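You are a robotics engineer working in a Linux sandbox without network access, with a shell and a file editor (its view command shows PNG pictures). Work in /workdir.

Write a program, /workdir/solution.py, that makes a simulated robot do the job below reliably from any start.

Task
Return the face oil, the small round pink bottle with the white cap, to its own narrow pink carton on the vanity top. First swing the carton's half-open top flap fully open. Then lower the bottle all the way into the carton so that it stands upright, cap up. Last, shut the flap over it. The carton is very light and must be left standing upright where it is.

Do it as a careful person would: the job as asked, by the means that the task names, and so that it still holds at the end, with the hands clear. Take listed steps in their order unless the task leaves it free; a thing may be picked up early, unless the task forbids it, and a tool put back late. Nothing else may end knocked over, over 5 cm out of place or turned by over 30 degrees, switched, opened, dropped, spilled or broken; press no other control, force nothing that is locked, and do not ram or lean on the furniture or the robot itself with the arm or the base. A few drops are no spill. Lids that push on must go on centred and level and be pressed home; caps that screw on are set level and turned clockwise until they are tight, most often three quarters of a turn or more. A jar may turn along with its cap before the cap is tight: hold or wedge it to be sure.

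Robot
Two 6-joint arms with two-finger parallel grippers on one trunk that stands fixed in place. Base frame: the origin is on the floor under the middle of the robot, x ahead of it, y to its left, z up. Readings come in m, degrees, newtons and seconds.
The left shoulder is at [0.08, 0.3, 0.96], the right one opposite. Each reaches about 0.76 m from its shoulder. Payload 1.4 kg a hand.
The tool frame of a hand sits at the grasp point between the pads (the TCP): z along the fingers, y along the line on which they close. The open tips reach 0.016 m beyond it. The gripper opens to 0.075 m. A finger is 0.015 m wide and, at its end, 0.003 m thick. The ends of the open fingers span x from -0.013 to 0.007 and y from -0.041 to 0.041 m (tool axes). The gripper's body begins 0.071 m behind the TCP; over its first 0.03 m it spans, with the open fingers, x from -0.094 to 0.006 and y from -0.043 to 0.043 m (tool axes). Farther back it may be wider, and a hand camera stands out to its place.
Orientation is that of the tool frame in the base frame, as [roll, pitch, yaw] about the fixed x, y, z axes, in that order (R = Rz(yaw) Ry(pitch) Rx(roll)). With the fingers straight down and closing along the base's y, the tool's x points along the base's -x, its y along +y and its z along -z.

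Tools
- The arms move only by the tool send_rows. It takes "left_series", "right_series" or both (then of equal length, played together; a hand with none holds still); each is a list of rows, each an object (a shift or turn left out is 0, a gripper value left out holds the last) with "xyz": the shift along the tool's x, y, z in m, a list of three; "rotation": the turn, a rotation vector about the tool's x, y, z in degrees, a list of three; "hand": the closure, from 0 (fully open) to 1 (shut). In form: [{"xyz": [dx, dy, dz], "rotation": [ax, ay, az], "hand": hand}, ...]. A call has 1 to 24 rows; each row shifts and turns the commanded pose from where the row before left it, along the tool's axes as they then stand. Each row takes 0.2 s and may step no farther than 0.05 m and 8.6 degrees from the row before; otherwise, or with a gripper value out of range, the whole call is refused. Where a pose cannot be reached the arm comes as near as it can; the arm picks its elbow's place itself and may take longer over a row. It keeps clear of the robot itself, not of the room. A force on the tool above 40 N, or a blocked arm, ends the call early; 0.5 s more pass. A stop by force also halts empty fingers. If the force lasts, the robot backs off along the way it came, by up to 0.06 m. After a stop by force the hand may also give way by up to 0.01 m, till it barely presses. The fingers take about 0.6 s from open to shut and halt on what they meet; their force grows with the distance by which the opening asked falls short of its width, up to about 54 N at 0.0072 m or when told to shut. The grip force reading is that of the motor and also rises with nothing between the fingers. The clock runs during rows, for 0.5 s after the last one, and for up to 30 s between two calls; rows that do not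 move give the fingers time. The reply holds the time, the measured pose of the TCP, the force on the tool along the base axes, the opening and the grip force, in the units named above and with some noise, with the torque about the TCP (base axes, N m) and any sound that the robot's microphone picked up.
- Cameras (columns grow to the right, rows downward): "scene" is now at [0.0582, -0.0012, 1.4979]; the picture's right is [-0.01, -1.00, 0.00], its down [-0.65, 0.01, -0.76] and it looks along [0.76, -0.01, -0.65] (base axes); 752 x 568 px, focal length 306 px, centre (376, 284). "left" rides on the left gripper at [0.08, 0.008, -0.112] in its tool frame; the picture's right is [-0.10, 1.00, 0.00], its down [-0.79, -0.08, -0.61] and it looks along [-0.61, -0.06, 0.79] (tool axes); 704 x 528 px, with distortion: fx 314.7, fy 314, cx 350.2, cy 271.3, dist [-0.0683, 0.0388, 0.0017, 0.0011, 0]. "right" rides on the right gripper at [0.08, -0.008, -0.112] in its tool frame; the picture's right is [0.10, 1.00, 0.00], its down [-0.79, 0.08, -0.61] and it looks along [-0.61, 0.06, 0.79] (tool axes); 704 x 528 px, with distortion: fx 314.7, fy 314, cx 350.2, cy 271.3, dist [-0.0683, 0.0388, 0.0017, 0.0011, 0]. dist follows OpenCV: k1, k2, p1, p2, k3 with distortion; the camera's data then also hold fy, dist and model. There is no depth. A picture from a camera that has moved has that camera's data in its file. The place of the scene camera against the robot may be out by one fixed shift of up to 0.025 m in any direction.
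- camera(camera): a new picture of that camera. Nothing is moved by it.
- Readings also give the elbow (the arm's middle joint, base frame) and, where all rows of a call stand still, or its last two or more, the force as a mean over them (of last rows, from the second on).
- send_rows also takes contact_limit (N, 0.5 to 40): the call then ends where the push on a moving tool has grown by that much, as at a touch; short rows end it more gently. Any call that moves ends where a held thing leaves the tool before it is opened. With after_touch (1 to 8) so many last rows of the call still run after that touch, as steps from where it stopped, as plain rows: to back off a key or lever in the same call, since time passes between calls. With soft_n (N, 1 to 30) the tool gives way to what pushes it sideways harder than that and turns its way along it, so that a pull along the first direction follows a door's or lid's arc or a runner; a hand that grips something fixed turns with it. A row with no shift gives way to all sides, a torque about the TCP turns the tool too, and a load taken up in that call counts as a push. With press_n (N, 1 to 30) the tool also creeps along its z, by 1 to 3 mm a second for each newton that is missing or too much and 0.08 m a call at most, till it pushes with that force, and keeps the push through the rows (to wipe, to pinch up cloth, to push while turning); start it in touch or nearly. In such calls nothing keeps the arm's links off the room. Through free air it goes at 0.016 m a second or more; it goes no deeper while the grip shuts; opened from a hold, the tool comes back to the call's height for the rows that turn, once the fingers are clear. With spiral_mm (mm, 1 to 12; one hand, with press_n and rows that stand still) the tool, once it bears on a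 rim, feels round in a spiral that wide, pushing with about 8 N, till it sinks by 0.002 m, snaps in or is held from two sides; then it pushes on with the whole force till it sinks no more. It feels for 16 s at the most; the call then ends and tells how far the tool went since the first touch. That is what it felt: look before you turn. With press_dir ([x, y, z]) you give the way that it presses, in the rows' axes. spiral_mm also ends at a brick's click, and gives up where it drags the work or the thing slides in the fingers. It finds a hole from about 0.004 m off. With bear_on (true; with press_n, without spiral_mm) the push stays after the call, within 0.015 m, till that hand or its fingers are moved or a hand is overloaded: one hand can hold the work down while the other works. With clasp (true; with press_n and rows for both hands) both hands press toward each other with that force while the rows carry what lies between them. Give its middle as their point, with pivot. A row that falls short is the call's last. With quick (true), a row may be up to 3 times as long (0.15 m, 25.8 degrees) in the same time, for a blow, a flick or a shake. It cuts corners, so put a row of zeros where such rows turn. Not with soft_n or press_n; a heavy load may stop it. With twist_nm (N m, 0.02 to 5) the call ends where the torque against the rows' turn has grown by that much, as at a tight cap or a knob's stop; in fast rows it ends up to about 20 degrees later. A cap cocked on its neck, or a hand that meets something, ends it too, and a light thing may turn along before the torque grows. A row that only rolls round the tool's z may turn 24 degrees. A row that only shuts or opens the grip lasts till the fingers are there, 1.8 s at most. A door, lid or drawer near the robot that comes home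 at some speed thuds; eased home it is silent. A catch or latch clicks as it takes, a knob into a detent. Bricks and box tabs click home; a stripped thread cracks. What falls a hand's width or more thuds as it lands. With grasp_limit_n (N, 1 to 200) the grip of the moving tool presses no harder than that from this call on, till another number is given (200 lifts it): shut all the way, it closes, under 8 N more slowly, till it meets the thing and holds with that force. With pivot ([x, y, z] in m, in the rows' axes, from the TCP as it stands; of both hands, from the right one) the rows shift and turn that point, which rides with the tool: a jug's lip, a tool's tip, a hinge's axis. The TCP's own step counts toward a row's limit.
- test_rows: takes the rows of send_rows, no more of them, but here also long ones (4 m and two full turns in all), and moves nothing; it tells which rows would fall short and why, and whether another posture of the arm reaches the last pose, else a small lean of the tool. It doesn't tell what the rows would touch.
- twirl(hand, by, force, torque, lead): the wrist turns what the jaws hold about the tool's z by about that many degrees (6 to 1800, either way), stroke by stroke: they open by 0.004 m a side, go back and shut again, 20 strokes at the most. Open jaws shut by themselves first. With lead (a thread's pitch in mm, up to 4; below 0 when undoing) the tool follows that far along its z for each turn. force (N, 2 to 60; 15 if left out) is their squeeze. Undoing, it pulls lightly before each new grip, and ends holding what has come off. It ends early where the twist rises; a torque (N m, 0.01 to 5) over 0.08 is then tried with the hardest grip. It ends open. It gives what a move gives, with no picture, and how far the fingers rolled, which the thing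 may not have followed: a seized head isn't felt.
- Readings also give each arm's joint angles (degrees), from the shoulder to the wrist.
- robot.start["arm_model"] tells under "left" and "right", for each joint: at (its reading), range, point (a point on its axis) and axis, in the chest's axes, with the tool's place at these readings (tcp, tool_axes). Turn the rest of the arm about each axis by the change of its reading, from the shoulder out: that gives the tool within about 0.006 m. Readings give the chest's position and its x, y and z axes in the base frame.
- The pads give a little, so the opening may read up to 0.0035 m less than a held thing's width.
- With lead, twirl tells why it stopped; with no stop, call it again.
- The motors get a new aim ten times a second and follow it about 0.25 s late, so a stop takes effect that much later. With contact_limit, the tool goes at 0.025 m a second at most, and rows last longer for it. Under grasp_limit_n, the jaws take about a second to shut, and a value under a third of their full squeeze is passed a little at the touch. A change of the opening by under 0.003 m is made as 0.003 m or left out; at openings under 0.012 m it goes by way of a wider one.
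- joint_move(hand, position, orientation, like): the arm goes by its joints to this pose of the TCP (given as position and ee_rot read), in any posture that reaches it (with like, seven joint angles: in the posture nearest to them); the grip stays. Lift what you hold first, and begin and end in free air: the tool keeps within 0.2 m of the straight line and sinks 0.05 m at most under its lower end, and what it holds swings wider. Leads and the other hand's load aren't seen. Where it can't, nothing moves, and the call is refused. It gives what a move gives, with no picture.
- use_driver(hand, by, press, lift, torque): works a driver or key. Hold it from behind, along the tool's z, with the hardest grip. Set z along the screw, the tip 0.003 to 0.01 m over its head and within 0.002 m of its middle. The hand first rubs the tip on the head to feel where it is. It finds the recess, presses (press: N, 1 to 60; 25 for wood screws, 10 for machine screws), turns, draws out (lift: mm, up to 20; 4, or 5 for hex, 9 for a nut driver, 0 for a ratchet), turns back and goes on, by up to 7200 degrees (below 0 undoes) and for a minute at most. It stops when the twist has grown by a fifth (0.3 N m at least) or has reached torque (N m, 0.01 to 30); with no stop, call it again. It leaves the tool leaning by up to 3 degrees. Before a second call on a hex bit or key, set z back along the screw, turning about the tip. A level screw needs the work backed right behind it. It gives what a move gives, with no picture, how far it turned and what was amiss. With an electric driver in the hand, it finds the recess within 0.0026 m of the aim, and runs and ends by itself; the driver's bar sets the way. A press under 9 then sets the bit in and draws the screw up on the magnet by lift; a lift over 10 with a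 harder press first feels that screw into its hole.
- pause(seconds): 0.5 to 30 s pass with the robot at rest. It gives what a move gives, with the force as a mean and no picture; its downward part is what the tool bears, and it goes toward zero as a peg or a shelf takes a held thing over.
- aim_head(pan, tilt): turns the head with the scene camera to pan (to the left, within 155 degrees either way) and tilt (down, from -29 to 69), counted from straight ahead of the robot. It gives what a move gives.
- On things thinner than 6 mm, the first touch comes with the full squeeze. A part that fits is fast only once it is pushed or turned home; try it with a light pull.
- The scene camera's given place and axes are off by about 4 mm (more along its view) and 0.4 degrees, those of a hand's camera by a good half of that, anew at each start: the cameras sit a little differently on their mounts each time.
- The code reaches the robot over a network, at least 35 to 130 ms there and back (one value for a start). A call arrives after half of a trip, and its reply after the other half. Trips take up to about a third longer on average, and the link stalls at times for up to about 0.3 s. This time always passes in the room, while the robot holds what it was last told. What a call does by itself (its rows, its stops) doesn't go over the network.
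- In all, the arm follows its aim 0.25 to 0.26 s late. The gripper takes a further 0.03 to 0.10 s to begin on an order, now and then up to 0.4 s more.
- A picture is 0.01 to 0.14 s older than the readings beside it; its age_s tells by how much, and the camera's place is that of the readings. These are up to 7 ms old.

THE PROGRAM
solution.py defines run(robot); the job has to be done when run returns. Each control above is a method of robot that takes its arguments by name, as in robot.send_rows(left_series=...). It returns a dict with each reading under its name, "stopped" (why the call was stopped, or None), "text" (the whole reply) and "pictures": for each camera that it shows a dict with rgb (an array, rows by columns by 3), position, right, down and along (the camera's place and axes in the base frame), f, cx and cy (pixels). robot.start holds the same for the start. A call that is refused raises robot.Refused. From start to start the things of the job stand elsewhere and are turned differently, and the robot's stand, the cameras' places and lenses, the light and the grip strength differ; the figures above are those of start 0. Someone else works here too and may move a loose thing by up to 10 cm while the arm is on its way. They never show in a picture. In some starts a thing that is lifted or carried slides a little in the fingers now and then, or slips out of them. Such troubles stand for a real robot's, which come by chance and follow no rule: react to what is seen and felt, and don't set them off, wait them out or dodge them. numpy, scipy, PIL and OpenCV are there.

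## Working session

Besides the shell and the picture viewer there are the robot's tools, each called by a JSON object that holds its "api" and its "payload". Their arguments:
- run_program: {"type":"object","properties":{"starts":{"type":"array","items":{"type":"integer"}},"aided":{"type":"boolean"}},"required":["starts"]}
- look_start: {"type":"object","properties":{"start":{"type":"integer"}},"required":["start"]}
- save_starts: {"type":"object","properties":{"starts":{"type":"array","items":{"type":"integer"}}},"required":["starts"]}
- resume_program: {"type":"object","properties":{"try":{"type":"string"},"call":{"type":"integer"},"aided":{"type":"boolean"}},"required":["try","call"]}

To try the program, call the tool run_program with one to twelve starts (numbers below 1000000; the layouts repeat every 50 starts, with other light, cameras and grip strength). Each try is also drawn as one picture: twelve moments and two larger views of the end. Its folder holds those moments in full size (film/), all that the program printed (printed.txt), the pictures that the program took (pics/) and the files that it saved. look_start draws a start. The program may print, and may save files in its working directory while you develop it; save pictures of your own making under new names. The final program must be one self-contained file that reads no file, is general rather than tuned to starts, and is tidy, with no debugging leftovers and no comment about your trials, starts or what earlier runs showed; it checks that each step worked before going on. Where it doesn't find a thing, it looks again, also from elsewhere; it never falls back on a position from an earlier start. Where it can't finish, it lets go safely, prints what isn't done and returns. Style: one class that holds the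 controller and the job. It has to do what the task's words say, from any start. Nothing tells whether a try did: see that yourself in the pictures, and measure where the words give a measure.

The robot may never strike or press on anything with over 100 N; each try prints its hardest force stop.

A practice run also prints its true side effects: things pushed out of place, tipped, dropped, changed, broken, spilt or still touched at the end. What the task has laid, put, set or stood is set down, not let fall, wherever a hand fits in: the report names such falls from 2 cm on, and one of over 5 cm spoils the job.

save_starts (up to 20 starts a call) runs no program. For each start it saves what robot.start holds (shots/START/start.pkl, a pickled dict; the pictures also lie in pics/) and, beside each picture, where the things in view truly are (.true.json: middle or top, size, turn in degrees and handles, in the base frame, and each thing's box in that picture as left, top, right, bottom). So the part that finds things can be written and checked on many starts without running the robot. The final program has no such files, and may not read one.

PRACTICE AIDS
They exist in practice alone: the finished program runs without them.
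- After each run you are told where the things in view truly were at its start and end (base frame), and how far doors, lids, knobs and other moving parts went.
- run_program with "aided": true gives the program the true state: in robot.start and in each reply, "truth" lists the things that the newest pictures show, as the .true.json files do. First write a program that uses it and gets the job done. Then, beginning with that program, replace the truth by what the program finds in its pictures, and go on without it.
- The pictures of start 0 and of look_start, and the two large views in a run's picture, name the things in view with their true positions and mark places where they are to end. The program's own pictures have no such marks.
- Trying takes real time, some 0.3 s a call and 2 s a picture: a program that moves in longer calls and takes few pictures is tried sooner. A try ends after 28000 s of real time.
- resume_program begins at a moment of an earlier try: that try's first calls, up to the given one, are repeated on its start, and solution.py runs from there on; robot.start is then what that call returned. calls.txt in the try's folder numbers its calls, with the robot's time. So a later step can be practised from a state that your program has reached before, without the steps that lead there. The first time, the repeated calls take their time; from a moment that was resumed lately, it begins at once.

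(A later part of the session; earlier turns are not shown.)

{"api": "run_program", "payload": {"starts": [69,97], "aided": true}}

```text
start 69: the program ran to its end; ended at 607 s after 396 calls; force stops 0; side effects: none; picture: runs/028_start69/film.png
truly, at the start (base frame, m): face oil box flap middle [0.532, 0.057, 1.009], turned to 45.0 degrees (shut 0.0, open 160.0); face oil bottle middle [0.464, 0.136, 0.922], turned -83.0 degrees; oil box top [0.535, 0.055, 0.882], turned 50.0 degrees; mirror cord middle [0.441, -0.417, 0.887]; mirror light knob middle [0.509, -0.315, 0.918], turned to 0.0 degrees (shut 0.0, open 90.0); makeup mirror middle [0.538, -0.358, 1.03], turned -146.0 degrees; face oil cap middle [0.464, 0.136, 0.971], turned -84.0 degrees; tissue box middle [0.466, -0.53, 0.936], turned -90.0 degrees; right vanity drawer middle [0.572, -0.333, 0.752], slid to 0.0 (shut 0.0, open 0.36); mirror plug middle [0.592, -0.451, 0.888], turned -108.0 degrees; face oil box middle [0.535, 0.055, 0.936], turned 50.0 degrees; cat toy pack middle [0.556, -0.538, 0.964], turned -98.0 degrees; catnip tube middle [0.6, -0.503, 0.938], turned -120.0 degrees; rose mist bottle middle [0.664, -0.342, 0.933], turned -125.0 degrees; paper towel roll middle [0.635, -0.2, 1.021], turned 110.0 degrees; makeup mirror head middle [0.538, -0.358, 1.173], turned to 37.0 degrees (shut -20.0, open 200.0)
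truly, at the end (base frame, m): face oil box flap middle [0.532, 0.057, 1.009], turned to 45.0 degrees (shut 0.0, open 160.0); face oil bottle middle [0.458, 0.147, 0.922], turned 180.0 degrees; oil box top [0.535, 0.055, 0.882], turned 50.0 degrees; face oil cap middle [0.458, 0.147, 0.971], turned 180.0 degrees; mirror light knob middle [0.509, -0.315, 0.918], turned to 0.0 degrees (shut 0.0, open 90.0); mirror cord middle [0.441, -0.417, 0.887]; makeup mirror head middle [0.538, -0.358, 1.173], turned to 37.0 degrees (shut -20.0, open 200.0); makeup mirror middle [0.538, -0.358, 1.03], turned -146.0 degrees; tissue box middle [0.466, -0.53, 0.936], turned -90.0 degrees; paper towel roll middle [0.635, -0.2, 1.021], turned 110.0 degrees; night light middle [0.379, -0.582, 1.218], turned 180.0 degrees; face oil box middle [0.535, 0.055, 0.936], turned 50.0 degrees; rose mist cap middle [0.664, -0.342, 0.992], turned -125.0 degrees; catnip cap middle [0.6, -0.503, 0.994], turned -120.0 degrees; mirror plug middle [0.592, -0.451, 0.888], turned -108.0 degrees; rose mist bottle middle [0.664, -0.342, 0.933], turned -125.0 degrees
truly, parts that move: face oil box flap turns from 0 (shut) to 160 (open) degrees: 45 at the start, 45 to 45 on the way, 45 at the end; mirror light knob turns from 0 (shut) to 90 (open) degrees: 0 at the start, 0 to 0 on the way, 0 at the end; right vanity drawer slides from 0 (shut) to 360 (open) mm: 0 at the start, 0 to 0 on the way, 0 at the end; makeup mirror head turns from -20 (shut) to 200 (open) degrees: 37 at the start, 37 to 37 on the way, 37 at the end; pink lotion spray button slides from 0 (shut) to 5 (open) mm: -0 at the start, -0 to -0 on the way, -0 at the end; black body mist spray button slides from 0 (shut) to 5 (open) mm: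 -0 at the start, -0 to -0 on the way, -0 at the end; night light switch slides from 0 (shut) to 10 (open) mm: 0 at the start, 0 to 0 on the way, 0 at the end; hair mist spray button slides from 0 (shut) to 5 (open) mm: -0 at the start, -0 to -0 on the way, -0 at the end
0 ok F8 [0.461, 0.138, 0.922] tilt 0 box [0.535, 0.055] 50.0
1 ok F7 [0.463, 0.138, 0.922] tilt 0 box [0.535, 0.055] 50.0
2 ok F9 [0.462, 0.139, 0.922] tilt 0 box [0.535, 0.055] 50.0
3 ok F8 [0.465, 0.139, 0.922] tilt 0 box [0.535, 0.055] 50.0
4 ok F7 [0.463, 0.139, 0.922] tilt 0 box [0.535, 0.055] 50.0
5 ok F7 [0.463, 0.14, 0.922] tilt 0 box [0.535, 0.055] 50.0
6 the left arm was stopped: stopped in row 10 (left hand): the held thin z0.027 [0.457, 0.143, 0.922] tilt 0 box [0.535, 0.055] 50.0
7 ok F6 [0.459, 0.144, 0.922] tilt 0 box [0.535, 0.055] 50.0
8 ok F5 [0.46, 0.144, 0.922] tilt 0 box [0.535, 0.055] 50.0
9 ok F6 [0.462, 0.142, 0.922] tilt 0 box [0.535, 0.055] 50.0
10 the left arm was stopped: stopped in row 11 (left hand): the held thin z0.027 [0.459, 0.146, 0.922] tilt 0 box [0.535, 0.055] 50.0
11 ok F9 [0.458, 0.147, 0.922] tilt 0 box [0.535, 0.055] 50.0

start 97: the program ran to its end; ended at 638 s after 404 calls; force stops 0; side effects: none; picture: runs/028_start97/film.png
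truly, at the start (base frame, m): face oil box flap middle [0.577, 0.096, 1.009], turned to 45.0 degrees (shut 0.0, open 160.0); face oil bottle middle [0.5, 0.064, 0.922], turned 5.0 degrees; oil box top [0.58, 0.094, 0.882], turned 57.0 degrees; mirror cord middle [0.391, -0.367, 0.887]; makeup mirror middle [0.488, -0.308, 1.03], turned -146.0 degrees; right vanity drawer middle [0.522, -0.283, 0.752], slid to 0.0 (shut 0.0, open 0.36); tissue box middle [0.416, -0.48, 0.936], turned -90.0 degrees; mirror plug middle [0.542, -0.401, 0.888], turned -108.0 degrees; face oil cap middle [0.5, 0.064, 0.971], turned 5.0 degrees; rose mist bottle middle [0.614, -0.292, 0.933], turned -125.0 degrees; cat toy pack middle [0.506, -0.488, 0.964], turned -98.0 degrees; catnip tube middle [0.55, -0.453, 0.938], turned -120.0 degrees; paper towel roll middle [0.585, -0.15, 1.021], turned 110.0 degrees; face oil box middle [0.58, 0.094, 0.936], turned 57.0 degrees; makeup mirror head middle [0.488, -0.308, 1.173], turned to 37.0 degrees (shut -20.0, open 200.0); eye wash box middle [0.656, -0.258, 0.936], turned -95.0 degrees
truly, at the end (base frame, m): face oil box flap middle [0.577, 0.096, 1.009], turned to 45.0 degrees (shut 0.0, open 160.0); face oil bottle middle [0.494, 0.069, 0.922], turned 9.0 degrees; oil box top [0.58, 0.094, 0.882], turned 57.0 degrees; makeup mirror head middle [0.488, -0.308, 1.173], turned to 37.0 degrees (shut -20.0, open 200.0); mirror light knob middle [0.459, -0.265, 0.918], turned to 0.0 degrees (shut 0.0, open 90.0); mirror cord middle [0.391, -0.367, 0.887]; night light switch middle [0.334, -0.511, 1.178], slid to 0.0 (shut 0.0, open 0.01); makeup mirror middle [0.488, -0.308, 1.03], turned -146.0 degrees; tissue box middle [0.416, -0.48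, 0.936], turned -90.0 degrees; night light middle [0.329, -0.532, 1.218], turned 180.0 degrees; face oil cap middle [0.494, 0.069, 0.971], turned 9.0 degrees; paper towel roll middle [0.585, -0.15, 1.021], turned 110.0 degrees; catnip cap middle [0.55, -0.453, 0.994], turned -120.0 degrees; mirror plug middle [0.542, -0.401, 0.888], turned -108.0 degrees; cat toy pack middle [0.506, -0.488, 0.964], turned -98.0 degrees; catnip tube middle [0.55, -0.453, 0.938], turned -120.0 degrees
truly, parts that move: face oil box flap turns from 0 (shut) to 160 (open) degrees: 45 at the start, 45 to 45 on the way, 45 at the end; right vanity drawer slides from 0 (shut) to 360 (open) mm: 0 at the start, 0 to 0 on the way, 0 at the end; makeup mirror head turns from -20 (shut) to 200 (open) degrees: 37 at the start, 37 to 37 on the way, 37 at the end; night light switch slides from 0 (shut) to 10 (open) mm: 0 at the start, 0 to 0 on the way, 0 at the end; eye wash box flap turns from 0 (shut) to 160 (open) degrees: -0 at the start, -0 to -0 on the way, -0 at the end; mirror light knob turns from 0 (shut) to 90 (open) degrees: 0 at the start, 0 to 0 on the way, 0 at the end; black body mist spray button slides from 0 (shut) to 5 (open) mm: -0 at the start, -0 to -0 on the way, -0 at the end; pink lotion spray button slides from 0 (shut) to 5 (open) mm: -0 at the start, -0 to -0 on the way, -0 at the end
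0 ok F7 [0.5, 0.065, 0.922] tilt 0 box [0.58, 0.094] 57.0
1 ok F9 [0.5, 0.065, 0.922] tilt 0 box [0.58, 0.094] 57.0
2 ok F6 [0.501, 0.065, 0.922] tilt 0 box [0.58, 0.094] 57.0
3 ok F6 [0.502, 0.065, 0.922] tilt 0 box [0.58, 0.094] 57.0
4 ok F10 [0.503, 0.068, 0.922] tilt 0 box [0.58, 0.094] 57.0
5 the right arm was stopped: stopped in row 1 (right hand): the held thi z0.024 [0.497, 0.07, 0.922] tilt 0 box [0.58, 0.094] 57.0
6 ok F7 [0.497, 0.07, 0.922] tilt 0 box [0.58, 0.094] 57.0
7 ok F5 [0.496, 0.07, 0.922] tilt 0 box [0.58, 0.094] 57.0
8 ok F11 [0.495, 0.07, 0.922] tilt 0 box [0.58, 0.094] 57.0
9 ok F9 [0.495, 0.07, 0.922] tilt 0 box [0.58, 0.094] 57.0
10 ok F8 [0.494, 0.071, 0.922] tilt 0 box [0.58, 0.094] 57.0
11 ok F7 [0.494, 0.069, 0.922] tilt 0 box [0.58, 0.094] 57.0
```

```bash
cd /workdir/dev; ls -la; cat build.sh; wc -l p*.py; cat x.py | head -80
```

```text
total 2600
drwxr-xr-x  2 agent agent    4096 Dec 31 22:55 .
drwxr-xr-x 11 agent agent    4096 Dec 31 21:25 ..
-rw-r--r--  1 agent agent    3993 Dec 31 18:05 ba.pkl
-rw-r--r--  1 agent agent    3117 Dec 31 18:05 ba.py
-rw-r--r--  1 agent agent    2114 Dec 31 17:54 base.py
-rwxr-xr-x  1 agent agent     306 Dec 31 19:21 build.sh
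-rw-r--r--  1 agent agent     784 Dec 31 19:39 crop.py
-rw-r--r--  1 agent agent    6423 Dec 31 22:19 d_log.py
-rw-r--r--  1 agent agent    1005 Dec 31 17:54 e1.py
-rw-r--r--  1 agent agent    8432 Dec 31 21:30 e10.py
-rw-r--r--  1 agent agent   15966 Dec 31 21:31 e11.py
-rw-r--r--  1 agent agent    3421 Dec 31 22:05 e12.py
-rw-r--r--  1 agent agent     726 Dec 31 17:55 e2.py
-rw-r--r--  1 agent agent    1281 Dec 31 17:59 e3.py
-rw-r--r--  1 agent agent    2335 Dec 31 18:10 e4.py
-rw-r--r--  1 agent agent    2954 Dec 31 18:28 e5.py
-rw-r--r--  1 agent agent    5738 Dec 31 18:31 e6.py
-rw-r--r--  1 agent agent    1702 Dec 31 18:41 e7.py
-rw-r--r--  1 agent agent    2080 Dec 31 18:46 e8.py
-rw-r--r--  1 agent agent     966 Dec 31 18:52 e9.py
-rw-r--r--  1 agent agent     541 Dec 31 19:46 ed.py
-rw-r--r--  1 agent agent    1135 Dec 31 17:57 fing.py
-rw-r--r--  1 agent agent 2214100 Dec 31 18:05 fit1.pkl
-rw-r--r--  1 agent agent    2558 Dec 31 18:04 fit1.py
-rw-r--r--  1 agent agent    1476 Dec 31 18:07 fo.py
-rw-r--r--  1 agent agent     726 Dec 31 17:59 ik.py
-rw-r--r--  1 agent agent    2392 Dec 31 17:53 kin.py
-rw-r--r--  1 agent agent     182 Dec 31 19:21 lib.py
-rw-r--r--  1 agent agent     712 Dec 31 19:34 mk.py
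-rw-r--r--  1 agent agent    2862 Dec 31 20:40 mock.out
-rw-r--r--  1 agent agent    2713 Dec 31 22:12 mock.py
-rw-r--r--  1 agent agent    1034 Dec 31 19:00 off.py
-rw-r--r--  1 agent agent    1629 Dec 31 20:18 ov.py
-rw-r--r--  1 agent agent    2068 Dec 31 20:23 ov2.py
-rw-r--r--  1 agent agent    6726 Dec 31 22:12 p1_geo.py
-rw-r--r--  1 agent agent   17136 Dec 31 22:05 p2_vis.py
-rw-r--r--  1 agent agent    7673 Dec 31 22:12 p3_solid.py
-rw-r--r--  1 agent agent   20642 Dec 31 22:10 p4_core.py
-rw-r--r--  1 agent agent   19385 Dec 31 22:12 p5_plan.py
-rw-r--r--  1 agent agent   16875 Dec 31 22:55 p6_job.py
-rw-r--r--  1 agent agent    1207 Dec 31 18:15 rect.py
-rw-r--r--  1 agent agent    2319 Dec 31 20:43 route28.pkl
-rw-r--r--  1 agent agent    2320 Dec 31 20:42 route30.pkl
-rw-r--r--  1 agent agent    2312 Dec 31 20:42 route43.pkl
-rw-r--r--  1 agent agent     829 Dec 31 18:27 t1.py
-rw-r--r--  1 agent agent    4239 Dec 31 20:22 t10.out
-rw-r--r--  1 agent agent     765 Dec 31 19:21 t10.py
-rw-r--r--  1 agent agent     878 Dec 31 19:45 t11.py
-rw-r--r--  1 agent agent     372 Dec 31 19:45 t12.py
-rw-r--r--  1 agent agent     849 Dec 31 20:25 t13.py
-rw-r--r--  1 agent agent    1072 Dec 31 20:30 t14.py
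-rw-r--r--  1 agent agent     804 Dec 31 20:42 t15.py
-rw-r--r--  1 agent agent     394 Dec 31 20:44 t16.py
-rw-r--r--  1 agent agent    1694 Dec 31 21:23 t17.py
-rw-r--r--  1 agent agent    1754 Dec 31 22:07 t18.py
-rw-r--r--  1 agent agent    1014 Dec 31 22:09 t19.py
-rw-r--r--  1 agent agent     383 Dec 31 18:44 t2.py
-rw-r--r--  1 agent agent     579 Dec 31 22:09 t20.py
-rw-r--r--  1 agent agent    1353 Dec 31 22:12 t21.py
-rw-r--r--  1 agent agent     269 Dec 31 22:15 t22.py
-rw-r--r--  1 agent agent     664 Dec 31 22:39 t23.py
-rw-r--r--  1 agent agent     717 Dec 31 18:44 t3.py
-rw-r--r--  1 agent agent     752 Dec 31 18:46 t4.py
-rw-r--r--  1 agent agent     562 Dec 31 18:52 t5.py
-rw-r--r--  1 agent agent    1056 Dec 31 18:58 t6.py
-rw-r--r--  1 agent agent    4286 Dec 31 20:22 t7.out
-rw-r--r--  1 agent agent     989 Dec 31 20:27 t7.py
-rw-r--r--  1 agent agent     743 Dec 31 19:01 t8.py
-rw-r--r--  1 agent agent     586 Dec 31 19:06 t9.py
-rw-r--r--  1 agent agent     919 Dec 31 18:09 t_fing.py
-rw-r--r--  1 agent agent    1744 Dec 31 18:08 t_scene.py
-rw-r--r--  1 agent agent    1345 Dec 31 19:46 v.py
-rw-r--r--  1 agent agent   11036 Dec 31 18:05 vis.py
-rw-r--r--  1 agent agent    1149 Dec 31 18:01 viz.py
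-rw-r--r--  1 agent agent    1070 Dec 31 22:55 x.py
-rw-r--r--  1 agent agent     974 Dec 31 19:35 x1.py
-rw-r--r--  1 agent agent    1157 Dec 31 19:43 x2.py
-rw-r--r--  1 agent agent     817 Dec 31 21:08 x3.py
-rw-r--r--  1 agent agent    1495 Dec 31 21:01 x4.py
-rw-r--r--  1 agent agent     501 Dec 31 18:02 z.py
#!/bin/bash
cd /workdir/dev
if [ "$1" = final ]; then cat p1_geo.py p2_vis.py p3_solid.py p4_core.py p5_plan.py p6_job.py > ../solution.py
else cat p1_geo.py p2_vis.py p3_solid.py p4_core.py p5_plan.py p6_job.py d_log.py $1 > ../solution.py; fi
python3 -m py_compile ../solution.py && wc -l ../solution.py
  189 p1_geo.py
  305 p2_vis.py
  139 p3_solid.py
  385 p4_core.py
  307 p5_plan.py
  349 p6_job.py
 1674 total
def run(robot):
    s = Dev(robot)
    def rep(w):
        s.robot.camera(camera='scene'); b = s.T['face oil bottle']; print(w, b['centre'], 'tilt', b['tilt'], 'box', s.T['oil box']['top'][:2], s.T['oil box']['yaw'])
    try:
        s.get_ready(); bad = 0
        for i in range(12):
            try:
                if bad: s.recover()
                bad = 0; B = s.pose('bottle')
                if not stands(B): s.park_bottle([]); rep('%d parked' % i); continue
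                s.pick_bottle([(abs(np.arccos(-H[2, 2]) - 1), h, H) for h, H in GRIPS]); h = s.carrier; F = s.reading[h + '_gripper_force']
                s.travel(h, shifted(s.pose(h), 0.1 * UP)); s.check_grip(h); s.set_bottle_down([(0, B)]); rep('%d ok F%.0f' % (i, F))
            except RuntimeError as e:
                bad = 1; z = max(s.pose(h)[2, 3] for h in SIDE if h == s.carrier) - TOP - .107 if s.carrier else -1; s.take(s.robot.pause(seconds=1)); rep('%d %s z%.3f' % (i, str(e)[:70], z))
    except Exception: traceback.print_exc()
    finally: pickle.dump(s.log, open('log.pkl', 'wb'))
```

```bash
cd /workdir/dev; cat p1_geo.py p2_vis.py
```

```text
"""Put the face oil back into its carton: open the flap, lower the bottle in, shut the flap."""
from copy import copy
from functools import lru_cache
from itertools import product
from types import SimpleNamespace

import cv2
import numpy as np
from scipy.sparse.csgraph import dijkstra
from scipy.spatial import ConvexHull
from scipy.spatial.transform import Rotation

UP = np.array([0.0, 0.0, 1.0])
DEG = np.pi / 180
SIDE = {"left": 1, "right": -1}
OTHER = {"left": "right", "right": "left"}

# The things (m). Carton frame: middle of its foot, z up, x toward the flap's hinge.
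TOP = 0.88
HALF_LONG, HALF_WIDE, FLOOR, RIM = 0.022, 0.019, 0.002, 0.1115
FLAP_LONG, TAB_AT, TAB_LONG, TAB_HALF = 0.044, 0.0425, 0.0118, 0.0163
FLAP_STOP = 160 * DEG
BODY_R, CAP_R, SHOULDER, CAP_FOOT, BOTTLE_H = 0.0148, 0.0119, 0.072, 0.078, 0.1048
ROLL_TOP = 1.163

# The arm (m, rad): upper arm, forearm, wrist link, TCP seen from the wrist, joint limits.
UPPER, FORE, WRIST = 0.264, 0.2522, 0.0738
TCP = np.array([0.0435, 0.0, 0.1666])
LOW = np.array([-100, -80, 20, -68, -80, -110]) * DEG
HIGH = np.array([100, 110, 155, 96, 80, 110]) * DEG
OPEN = 0.075
# A finger from tip to root, in tool axes: z, x of its back, x of its belly, thickness.
FINGER = np.array([[0.0162, -0.0026, 0.0056, 0.0025], [0.0054, -0.0119, 0.0056, 0.0045],
                   [-0.0086, -0.0224, 0.0056, 0.0073], [-0.0236, -0.0334, 0.0056, 0.0133],
                   [-0.0486, -0.0624, 0.0056, 0.0235], [-0.0590, -0.0940, 0.0066, 0.0260]])
TIP, TIP_CORNER = np.array([0.0015, 0, 0.0162]), np.array([0.0056, 0, 0.0162])
# Where a hand's camera sits, and a line of sight that passes under the fingers.
LENS, SIGHT = np.array([0.0795, 0.0078, -0.1123]), np.array([-0.309, 0, 0.951])
# Where the fingertips' lowest corners go to take the bottle by its cap.
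CAP_GRIP = np.array([0.003, 0, BOTTLE_H - 0.012])


# ---------------------------------------------------------------- frames and kinematics

def unit(v):
    return np.asarray(v, float) / np.linalg.norm(v)


def heading(angle):
    return np.array([np.cos(angle), np.sin(angle), 0.0])


def wrap(angle):
    return (angle + np.pi) % (2 * np.pi) - np.pi


def turn(vector):
    return cv2.Rodrigues(np.array(vector, float))[0]


def turn_vector(R):
    return Rotation.from_matrix(R).as_rotvec()


def frame(R=None, p=(0, 0, 0)):
    T = np.eye(4)
    T[:3, 3] = p
    if R is not None:
        T[:3, :3] = R
    return T


def twist(v):
    return frame(turn(v[3:]), v[:3])


def inverse(T):
    return frame(T[:3, :3].T, -T[:3, :3].T @ T[:3, 3])


def carry(T, points):
    return np.asarray(points) @ T[:3, :3].T + T[:3, 3]


def shifted(T, by):
    return frame(T[:3, :3], T[:3, 3] + by)


def between(A, B, share):
    return frame(A[:3, :3] @ turn(share * turn_vector(A[:3, :3].T @ B[:3, :3])),
                 A[:3, 3] + share * (B[:3, 3] - A[:3, 3]))


def span(A, B):
    """The way from one pose to another as a length, with the turn counted in."""
    step = inverse(A) @ B
    return max(np.linalg.norm(step[:3, 3]), 0.25 * np.linalg.norm(turn_vector(step[:3, :3])), 1e-6)


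def eased(length, pace):
    """Shares of a way in strides of at most pace, with shorter ones toward its end."""
    left, stride = [0.0], min(pace, 0.001)
    while left[-1] + stride < length:
        left.append(left[-1] + stride)
        stride = min(pace, 2 * stride)
    return 1 - np.array(left[::-1]) / length


def pointing(azimuth, pitch, roll=0.0):
    """Tool axes with the fingers heading along azimuth, raised by pitch from straight down."""
    return turn(azimuth * UP) @ turn([0, np.pi - pitch, 0]) @ turn(roll * UP)


def flap_frame(angle):
    return frame(turn([0, angle, 0]), [HALF_LONG, 0, RIM])


def arm_chain(hand, q):
    """Shoulder, elbow and wrist points and the tool's pose for six joint angles."""
    out = heading(q[0])
    points = [np.array([0.06, 0.3 * SIDE[hand], 0.96]) + 0.02 * out]
    for length, lean in zip((UPPER, FORE, WRIST), np.cumsum(q[1:4])):
        points.append(points[-1] + length * (np.sin(lean) * out + np.cos(lean) * UP))
    R = turn(q[0] * UP) @ turn([0, sum(q[1:4]), 0]) @ turn([q[4], 0, 0]) @ turn(q[5] * UP)
    return np.array(points), frame(R, points[-1] + R @ TCP)


def tool_pose(hand, q):
    return arm_chain(hand, q)[1]


def joint_angles(hand, T):
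    """Joint angles for a tool pose; out of reach, the elbow's angle comes out as zero."""
    R = T[:3, :3]
    wrist = T[:3, 3] - R @ TCP - [0.06, 0.3 * SIDE[hand], 0.96]
    pan = np.arctan2(wrist[1], wrist[0])
    lean = np.arctan2(R[:, 2] @ heading(pan), R[2, 2])
    lean += 2 * np.pi * (lean < -np.pi / 2)
    out, up = np.hypot(*wrist[:2]) - 0.02 - WRIST * np.sin(lean), wrist[2] - WRIST * np.cos(lean)
    bend = np.arccos(np.clip((out ** 2 + up ** 2 - UPPER ** 2 - FORE ** 2) / (2 * UPPER * FORE), -1, 1))
    lift = np.arctan2(out, up) - np.arctan2(FORE * np.sin(bend), UPPER + FORE * np.cos(bend))
    M = (turn(pan * UP) @ turn([0, lean, 0])).T @ R
    return np.array([pan, lift, bend, lean - lift - bend,
                     np.arctan2(-M[1, 2], M[2, 2]), np.arctan2(-M[0, 1], M[0, 0])])


def joint_line(hand, A, B, pace):
    """Poses on the line that is straight in the joints, about pace apart and closer toward its end."""
    a, b = joint_angles(hand, A), joint_angles(hand, B)
    length = max(span(A, B), 0.2 * np.abs(b - a).max())
    return [tool_pose(hand, a + share * (b - a)) for share in eased(length, pace)]


def flap_angles(start, end):
    return np.linspace(start, end, max(2, int(abs(end - start) / (17 * DEG)) + 1))


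def holding(held, azimuth, rest):
    """The tool's pose that has the held bottle in that pose, with the fingers at this azimuth about its axis."""
    T = inverse(held)
    return rest @ frame(turn((azimuth - np.arctan2(T[1, 2], T[0, 2])) * UP)) @ T


def girth(held):
    """The bottle's width where the fingertips have it."""
    return 2 * (CAP_R if carry(inverse(held), TIP)[2] > SHOULDER else BODY_R)


def lying(yaw):
    """The bottle on its side, with its body over the origin, its cap toward yaw and its x axis down."""
    return frame(turn(yaw * UP) @ turn([0, np.pi / 2, 0]), BODY_R * UP - CAP_FOOT / 2 * heading(yaw))


def stands(T):
    return T[2, 2] > 0.7


def settled(T):
    """The pose in which a thing that is let go at T comes to rest on the top."""
    if stands(T):
        return frame(turn(np.arctan2(T[1, 0], T[0, 0]) * UP), [*T[:2, 3], TOP])
    return frame(lying(np.arctan2(T[1, 2], T[0, 2]))[:3, :3], [*T[:2, 3], TOP + BODY_R])


def finger_corners(opening, side):
    return np.array([[x, side * (opening / 2 + y), z] for z, back, belly, thick in FINGER
                     for x in (back, belly) for y in (0, thick)])


# ---------------------------------------------------------------- pictures

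BACK, PINK, DARK, CAP, LINING = range(5)
PINKNESS = np.array([0, 1, 0, 0, 0.7])
LIGHTNESS = np.array([0, 0, -1, 0, 0])
RING = np.array([[1, -1, 0], [1, 1, 0], [-1, 1, 0], [-1, -1, 0]]) * [HALF_LONG, HALF_WIDE, 0]
# Flat panels (part, corner, two sides, outer and inner look) and the bottle's drums.
PANELS = [("carton", RING[i], RING[(i + 1) % 4] - RING[i], RIM * UP, PINK, DARK) for i in range(4)] + [
    ("flap", *np.array([[0, -HALF_WIDE, 0], [0, 2 * HALF_WIDE, 0], [-FLAP_LONG, 0, 0]]), PINK, LINING),
    ("flap", *np.array([[-TAB_AT, -TAB_HALF, 0], [0, 2 * TAB_HALF, 0], [0, 0, -TAB_LONG]]), PINK, LINING)]
FLAP_ANGLES = np.arange(0, 161, 4) * DEG
DRUMS = [(BODY_R, 0, SHOULDER, PINK), (CAP_R, SHOULDER, CAP_FOOT, PINK), (CAP_R, CAP_FOOT, BOTTLE_H, CAP)]
BOUNDS = {"carton": np.vstack([RING, RING + RIM * UP]),
          "flap": np.array([[x, y, z] for x in (-FLAP_LONG, 0) for y in (-HALF_WIDE, HALF_WIDE)
                            for z in (-TAB_LONG, 0)]),
          "bottle": np.array([[x, y, z] for x in (-BODY_R, BODY_R) for y in (-BODY_R, BODY_R)
                              for z in (0, BOTTLE_H)])}


def prepare(data):
    """A picture with its lens, its pose as read, and maps of pinkness and brightness."""
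    rgb = data["rgb"].astype(np.float32) + 2
    logs = np.log(cv2.GaussianBlur(rgb, (0, 0), 0.7))
    grey, tint = logs.mean(2), logs[..., ::2] - logs[..., 1:2]
    few = logs[::4, ::4].reshape(-1, 3)
    bright = few.mean(1) > np.median(few.mean(1))
    white = np.median(few[bright].mean(1))
    tints = (few[:, ::2] - few[:, 1:2])[bright & (few.max(1) <= max(np.log(252), white))]
    cast_of_light = np.median(tints, 0)
    for _ in range(3):
        near = np.linalg.norm(tints - cast_of_light, axis=1) < 0.04
        if near.any():
            cast_of_light = tints[near].mean(0)
    along, across = (tint - cast_of_light) @ [0.89, 0.45], (tint - cast_of_light) @ [-0.45, 0.89]
    pink = np.clip((along - 0.02) / 0.12, 0, 1) * np.exp(-(across / (0.025 + 0.25 * np.abs(along))) ** 4)
    pink *= np.clip((0.8 - along) / 0.2, 0, 1) * np.clip((grey - white + 1.5) / 0.4, 0, 1)
    U, _, Vt = np.linalg.svd(np.column_stack([data["right"], data["down"], data["along"]]))
    return SimpleNamespace(
        rgb=rgb, maps=np.dstack([pink, grey - white]).astype(np.float32),
        hidden=np.zeros(grey.shape, np.float32), size=np.array(grey.shape[::-1]),
        pose=frame(U @ Vt, data["position"]), f=np.array([data["f"], data.get("fy", data["f"])]),
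        centre=np.array([data["cx"], data["cy"]]) - 0.5, dist=np.array(data.get("dist", np.zeros(5))))


def project(pic, points):
    z = np.maximum(points[..., 2], 1e-3)
    x, y = np.clip(points[..., 0] / z, -2, 2), np.clip(points[..., 1] / z, -2, 2)
    k1, k2, p1, p2, k3 = pic.dist
    r = x * x + y * y
    return np.stack([x * k + 2 * p1 * x * y + p2 * (r + 2 * x * x),
                     y * k + 2 * p2 * x * y + p1 * (r + 2 * y * y)], -1) * pic.f + pic.centre


def rays(pic, pixels):
    d = np.concatenate([(pixels - pic.centre) / pic.f, np.ones(pixels.shape[:-1] + (1,))], -1)
    for _ in range(3):
        d[..., :2] += (pixels - project(pic, d)) / pic.f
    return d


def sample(image, pixels):
    at = pixels.reshape(len(pixels), -1, 2).astype(np.float32)
    values = cv2.remap(image, at[..., 0], at[..., 1], cv2.INTER_LINEAR, borderMode=cv2.BORDER_REPLICATE)
    return values.reshape(pixels.shape[:-1] + image.shape[2:])


def hide(pic, points, margin):
    """Marks the hull of these points (camera frame) as covered in the picture."""
    points = points[points[:, 2] > 0.02]
    if len(points) > 2:
        hull = cv2.convexHull(project(pic, points).astype(np.int32))
        cv2.fillConvexPoly(pic.hidden, hull, 1)
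        cv2.polylines(pic.hidden, [hull], True, 1, 2 * margin)


def trace(parts, directions):
    """Depth, number and look of the first model surface along each ray."""
    depth = np.full(len(directions), 9.0)
    face, look = np.full(len(directions), -1), np.full(len(directions), BACK)

    def hit(met, t, number, kind):
        met = met & (t > 0.01) & (t < depth)
        depth[met], face[met], look[met] = t[met], number, np.broadcast_to(kind, met.shape)[met]

    for number, (part, corner, one, two, outer, inner) in enumerate(PANELS):
        if part in parts:
            eye, d = inverse(parts[part])[:3, 3] - corner, directions @ parts[part][:3, :3]
            normal = np.cross(one, two)
            if part == "flap" and parts[part][:3, :3] @ unit(normal) @ parts["carton"][:3, 2] > 0.4:
                inner = DARK
            t = -(eye @ normal) / (d @ normal + 1e-15)
            at = (eye + t[:, None] * d) @ np.column_stack([one / (one @ one), two / (two @ two)])
            hit(((at >= 0) & (at <= 1)).all(1), t, number, np.where(d @ normal < 0, outer, inner))
    if "bottle" in parts:
        eye, d = inverse(parts["bottle"])[:3, 3], directions @ parts["bottle"][:3, :3]
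        a, b = (d[:, :2] ** 2).sum(1) + 1e-12, d[:, :2] @ eye[:2]
        for radius, foot, head, kind in DRUMS:
            square = b * b - a * (eye[:2] @ eye[:2] - radius ** 2)
            root = np.sqrt(np.maximum(square, 0))
            ends = (np.array([[foot], [head]]) - eye[2]) / (d[:, 2] + 1e-12)
            enter, leave = np.maximum((-b - root) / a, ends.min(0)), np.minimum((root - b) / a, ends.max(0))
            hit((square > 0) & (enter < leave), enter, len(PANELS) + kind, kind)
    return depth, face, look


def placed(parts, points, names):
    result = np.zeros_like(points)
    for name, T in parts.items():
        result[names == name] = carry(T, points[names == name])
    return result


def model_lines(parts):
    """The straight pieces (part, from, to) of the model's edges and outlines."""
    lines = []
    for part, corner, one, two, _, _ in PANELS:
        if part in parts:
            lines += [(part, corner, corner + two), (part, corner + two, corner + two + one),
                      (part, corner, corner + one) if part == "carton" else (part, corner + one, corner + one + two)]
    if "bottle" in parts:
        eye = inverse(parts["bottle"])[:3, 3]
        facing, far = np.arctan2(eye[1], eye[0]), np.hypot(*eye[:2]) + 1e-9
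        for radius, foot, head in ((BODY_R, 0.004, SHOULDER - 0.005), (CAP_R, CAP_FOOT + 0.001, BOTTLE_H - 0.002)):
            for side in (-1, 1):
                edge = radius * heading(facing + side * np.arccos(min(radius / far, 1)))
                lines.append(("bottle", edge + foot * UP, edge + head * UP))
        for radius, z in ((BODY_R - 0.001, 0.0009), (CAP_R, CAP_FOOT), (CAP_R - 0.0005, BOTTLE_H)):
            for angle in facing + np.array([-48, -24, 0, 24, 48, 132, 156, 180, 204, 228]) * DEG:
                middle, half = radius * heading(angle) + z * UP, 0.21 * radius * heading(angle + np.pi / 2)
                lines.append(("bottle", middle - half, middle + half))
    return lines


def edge_samples(pic, parts, lines, spacing):
    """Points along the lines, each with its pixel and the line's normal there."""
    points, ways, names = [np.zeros((0, 3))], [np.zeros((0, 3))], []
    for part, a, b in lines:
        ends = project(pic, carry(parts[part], [a, b]))
        count = int(min(np.linalg.norm(ends[1] - ends[0]), 600) / spacing + 0.6)
        points.append(a + np.outer((np.arange(count) + 0.5) / max(count, 1), b - a))
        ways.append(np.tile(unit(b - a), (count, 1)))
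        names += [part] * count
    points, names = np.vstack(points), np.array(names, str)
    seen = placed(parts, points, names)
    pixels = project(pic, seen)
    along = project(pic, placed(parts, points + 1e-4 * np.vstack(ways), names)) - pixels
    along /= np.linalg.norm(along, axis=1, keepdims=True) + 1e-12
    return SimpleNamespace(points=points, names=names, seen=seen, pixels=pixels, normals=along[:, ::-1] * [1, -1])


def thing_edges(pic, parts, names, spacing=4):
    """Edge samples of the named parts that the picture should show, with the looks on both sides."""
    edges = edge_samples(pic, parts, [line for line in model_lines(parts) if line[0] in names], spacing)
    beside = edges.pixels[:, None] + np.array([-2.2, -0.9, 0.9, 2.2])[:, None] * edges.normals[:, None]
    _, face, look = (a.reshape(-1, 4) for a in trace(parts, rays(pic, beside.reshape(-1, 2))))
    depth = edges.seen[:, 2]
    keep = (face[:, 0] == face[:, 1]) & (face[:, 2] == face[:, 3]) & (face[:, 1] != face[:, 2]) & (depth > 0.03)
    keep &= trace(parts, edges.seen / np.maximum(depth, 1e-3)[:, None])[0] > depth - 0.004
    keep &= ((edges.pixels > 5) & (edges.pixels < pic.size - 6)).all(1)
    if keep.any():
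        keep &= sample(pic.hidden, edges.pixels[:, None])[:, 0] == 0
    edges.looks = look[:, 1:3]
    return SimpleNamespace(**{name: values[keep] for name, values in vars(edges).items()})


def finger_edges(pic, parts):
    """Edge samples of the camera's own open fingers."""
    lines = []
    for side in (-1, 1):
        inner = [np.array([back, side * OPEN / 2, z]) for z, back, _, _ in FINGER[:4]]
        outer = [np.array([belly, side * (OPEN / 2 + thick), z]) for z, _, belly, thick in FINGER[:5]]
        inner[0] = 0.6 * inner[0] + 0.4 * inner[1]
        for chain in (inner[::-side], outer[::side]):
            lines += [("tool", a, b) for a, b in zip(chain, chain[1:])]
    edges = edge_samples(pic, parts, lines, 3)
    edges.looks = np.tile([DARK, BACK], (len(edges.points), 1))
    return edges


def match_edges(pic, edges, reach):
    """For each sample, how far along its normal the fitting picture edge lies, and how clear it is."""
    pad = 6
    steps = np.arange(-2 * reach - pad, 2 * reach + pad + 1) / 2
    aside = np.array([-1.2, 0, 1.2])[:, None] * (edges.normals[:, ::-1] * [-1, 1])[:, None, None]
    grid = edges.pixels[:, None, None] + steps[:, None, None] * edges.normals[:, None, None] + aside
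    middle = np.arange(pad, len(steps) - pad)
    offsets, rows = steps[middle], np.arange(len(grid))

    def jump(image, width):
        total = np.cumsum(sample(image, grid).mean(2), 1)
        return (total[:, middle + width] - total[:, middle] - total[:, middle - 1] + total[:, middle - width - 1]) / width

    change, colour = jump(pic.maps, 5), jump(pic.rgb, 2)
    pinker, lighter = np.diff(PINKNESS[edges.looks]), np.diff(LIGHTNESS[edges.looks])
    plain = ((np.abs(pinker) < 0.5) & (lighter == 0))[:, 0]
    score = np.where(lighter != 0, lighter * change[..., 1], 1.5 * np.sign(pinker) * change[..., 0])
    score[plain] = np.linalg.norm(colour[plain], axis=2) / 40 * (reach <= 3)
    best = np.argmax(score * np.exp(-0.35 * (offsets / reach) ** 2), 1)
    clear = np.clip(score[rows, best], 0, 1)
    slope = np.maximum(np.einsum("nkc,nc->nk", colour, jump(pic.rgb, 5)[rows, best]), 0)
    slope *= np.exp(-0.5 * ((offsets - offsets[best, None]) / 1.6) ** 2)
    peak = np.maximum(slope - 0.5 * slope.max(1, keepdims=True), 0) + 1e-9
    return peak @ offsets / peak.sum(1), np.where(clear > 0.15, clear, 0) * np.where(plain, 0.6, 1)


def pixel_shifts(pic, place, x, free, points, names):
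    """Derivatives of the points' pixels by the free entries of the state."""
    base = project(pic, placed(place(x), points, names))
    slopes = np.zeros(base.shape + (len(x),))
    for i in free:
        moved = x.copy()
        moved[i] += 1e-6
        slopes[..., i] = (project(pic, placed(place(moved), points, names)) - base) / 1e-6
    return slopes


def fit_edges(pic, place, outline, free, prior, spread, x, reaches):
    """Iterated Kalman update of the state from the edges; place(x) gives the parts in the camera frame."""
    known = np.linalg.inv(spread)
    fit = SimpleNamespace(x=prior, spread=spread, support={}, count={}, surprise=0.0)
    for reach in reaches:
        edges = outline(place(x))
        if len(edges.points) < 6:
            return fit
        offsets, clear = match_edges(pic, edges, reach)
        J = np.einsum("nci,nc->ni", pixel_shifts(pic, place, x, free, edges.points, edges.names), edges.normals)
        step = np.zeros(len(x))
        for scale in np.geomspace(0.7 * reach, max(0.5, reach / 5), 5):
            weight = clear / (1 + ((J @ step - offsets) / scale) ** 2) ** 1.5 / max(1, reach / 3) ** 2
            sure = J.T @ (J * weight[:, None]) + known
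            step = np.linalg.solve(sure, J.T @ (weight * offsets) + known @ (prior - x))
        x = x + step
    good = (clear > 0) * np.exp(-0.5 * ((offsets - J @ step) / 0.8) ** 2)
    for name in set(edges.names):
        fit.support[name], fit.count[name] = good[edges.names == name].mean(), np.sum(edges.names == name)
    fit.x, fit.spread, fit.surprise = x, np.linalg.inv(sure), np.sqrt((x - prior) @ known @ (x - prior))
    return fit


def slide(pic, parts, reach):
    """Slides the model's picture over the real one; gives the best shift in pixels and its score."""
    corners = project(pic, np.vstack([carry(T, BOUNDS[name]) for name, T in parts.items()]))
    low, high = np.maximum(corners.min(0), -60), np.minimum(corners.max(0), pic.size + 60)
    if (high - low < 4).any():
        return np.zeros(2), 0.0
    step = max(1, int(max(high - low) / 55))
    band, reach = max(2, int(0.06 * max(high - low) / step)), int(reach / step) + 1
    low, high = (low // step).astype(int) - band - 1, (high // step).astype(int) + band + 2
    grid = np.stack(np.meshgrid(np.arange(low[0], high[0]), np.arange(low[1], high[1])), -1) * step + (step - 1) / 2
    look = trace(parts, rays(pic, grid.reshape(-1, 2)))[2].reshape(grid.shape[:2])
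    near = cv2.dilate((look != BACK).astype(np.uint8), np.ones((2 * band + 1,) * 2, np.uint8)) > 0
    model = np.dstack([np.select([look == PINK, look == LINING, near], [1.0, 0.2, -1.0], 0),
                       np.select([look == DARK, look == PINK, look == CAP], [1.0, -0.3, -1.0], 0)])
    corner, size = (low - reach) * step, high - low + 2 * reach
    cut = np.float32([[1, 0, -corner[0]], [0, 1, -corner[1]]])
    maps, free = (cv2.warpAffine(image, cut, tuple(int(n) for n in size * step), flags=cv2.INTER_NEAREST)
                  for image in (pic.maps, 1 - pic.hidden))
    real = np.dstack([np.minimum(1.5 * maps[..., 0], 1) - 0.4, 1.3 * np.clip(-2 * maps[..., 1] - 1.4, 0, 1) - 0.3])
    real = cv2.resize(real * free[..., None], tuple(int(n) for n in size), interpolation=cv2.INTER_AREA)
    scores = cv2.matchTemplate(real, model.astype(np.float32), cv2.TM_CCORR) / max(np.sum(look != BACK), 1)
    best = np.unravel_index(np.argmax(scores), scores.shape)
    return (np.array(best[::-1]) - reach) * step, scores[best]


def flap_colours(pic, parts):
    """For each of the FLAP_ANGLES, how much better the colours fit with the flap there than with none, in flaps."""
    flaps = [parts["carton"] @ flap_frame(angle) for angle in FLAP_ANGLES]
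    corners = project(pic, np.vstack([carry(T, BOUNDS["flap"]) for T in flaps]))
    low, high = np.clip(corners.min(0), 0, pic.size - 1), np.clip(corners.max(0), 0, pic.size - 1)
    grid = np.stack(np.meshgrid(*np.linspace(low, high, 70).T), -1)
    maps, free = sample(pic.maps, grid).reshape(-1, 2), sample(pic.hidden, grid).ravel() == 0
    pink, dark = np.minimum(1.5 * maps[:, 0], 1), np.clip(-2 * maps[:, 1] - 1.4, 0, 1)
    fitting = np.array([0.5 - pink, pink - 0.5, 0.5 - pink + dark - 0.3, 0.5 - pink, pink - 0.2]) * free
    directions, bare = rays(pic, grid.reshape(-1, 2)), {name: T for name, T in parts.items() if name != "flap"}
    scores = np.array([fitting[trace(some, directions)[2], np.arange(len(pink))].mean()
                       for some in [bare] + [dict(bare, flap=T) for T in flaps]])
    return (scores[1:] - scores[0]) * np.prod((high - low) / pic.f * flaps[0][2, 3]) / (2 * HALF_WIDE * FLAP_LONG)


def peaks(values, count):
    return [i for i in np.argsort(-values) if values[i] == values[max(i - 2, 0):i + 3].max()][:count]


def pink_spots(pic, size):
    """Middles (pixels) of the pink patches of about that size, the plainest first."""
    blurred = cv2.GaussianBlur(pic.maps[..., 0] * (1 - pic.hidden), (0, 0), size)
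    rows, columns = np.nonzero((blurred == cv2.dilate(blurred, np.ones((4 * size - 1,) * 2, np.uint8))) & (blurred > 0.25))
    return np.column_stack([columns, rows])[np.argsort(-blurred[rows, columns])].astype(float)


def find_roll(pic, lens):
    """Pixel of the paper roll's top, a dark hole in a white ring, with the score of the match."""
    step = 0.004
    level = np.stack(np.meshgrid(np.arange(0.4, 0.92, step), np.arange(-0.6, 0.1, step), [ROLL_TOP], indexing="ij"), -1)
    pixels = project(pic, carry(inverse(lens), level[:, :, 0]))
    light = np.exp(np.minimum(sample(pic.maps[..., 1].copy(), pixels), 0))
    far = np.hypot(*np.mgrid[-12:13, -12:13]) * step
    hole, ring = far < 0.015, (far > 0.028) & (far < 0.042)
    darkest = cv2.erode(light, ring.astype(np.uint8))
    score = darkest - cv2.filter2D(light, -1, hole / hole.sum())
    best = np.unravel_index(np.argmax(cv2.GaussianBlur(score, (0, 0), 1)), score.shape)
    return pixels[best], score[best]
```

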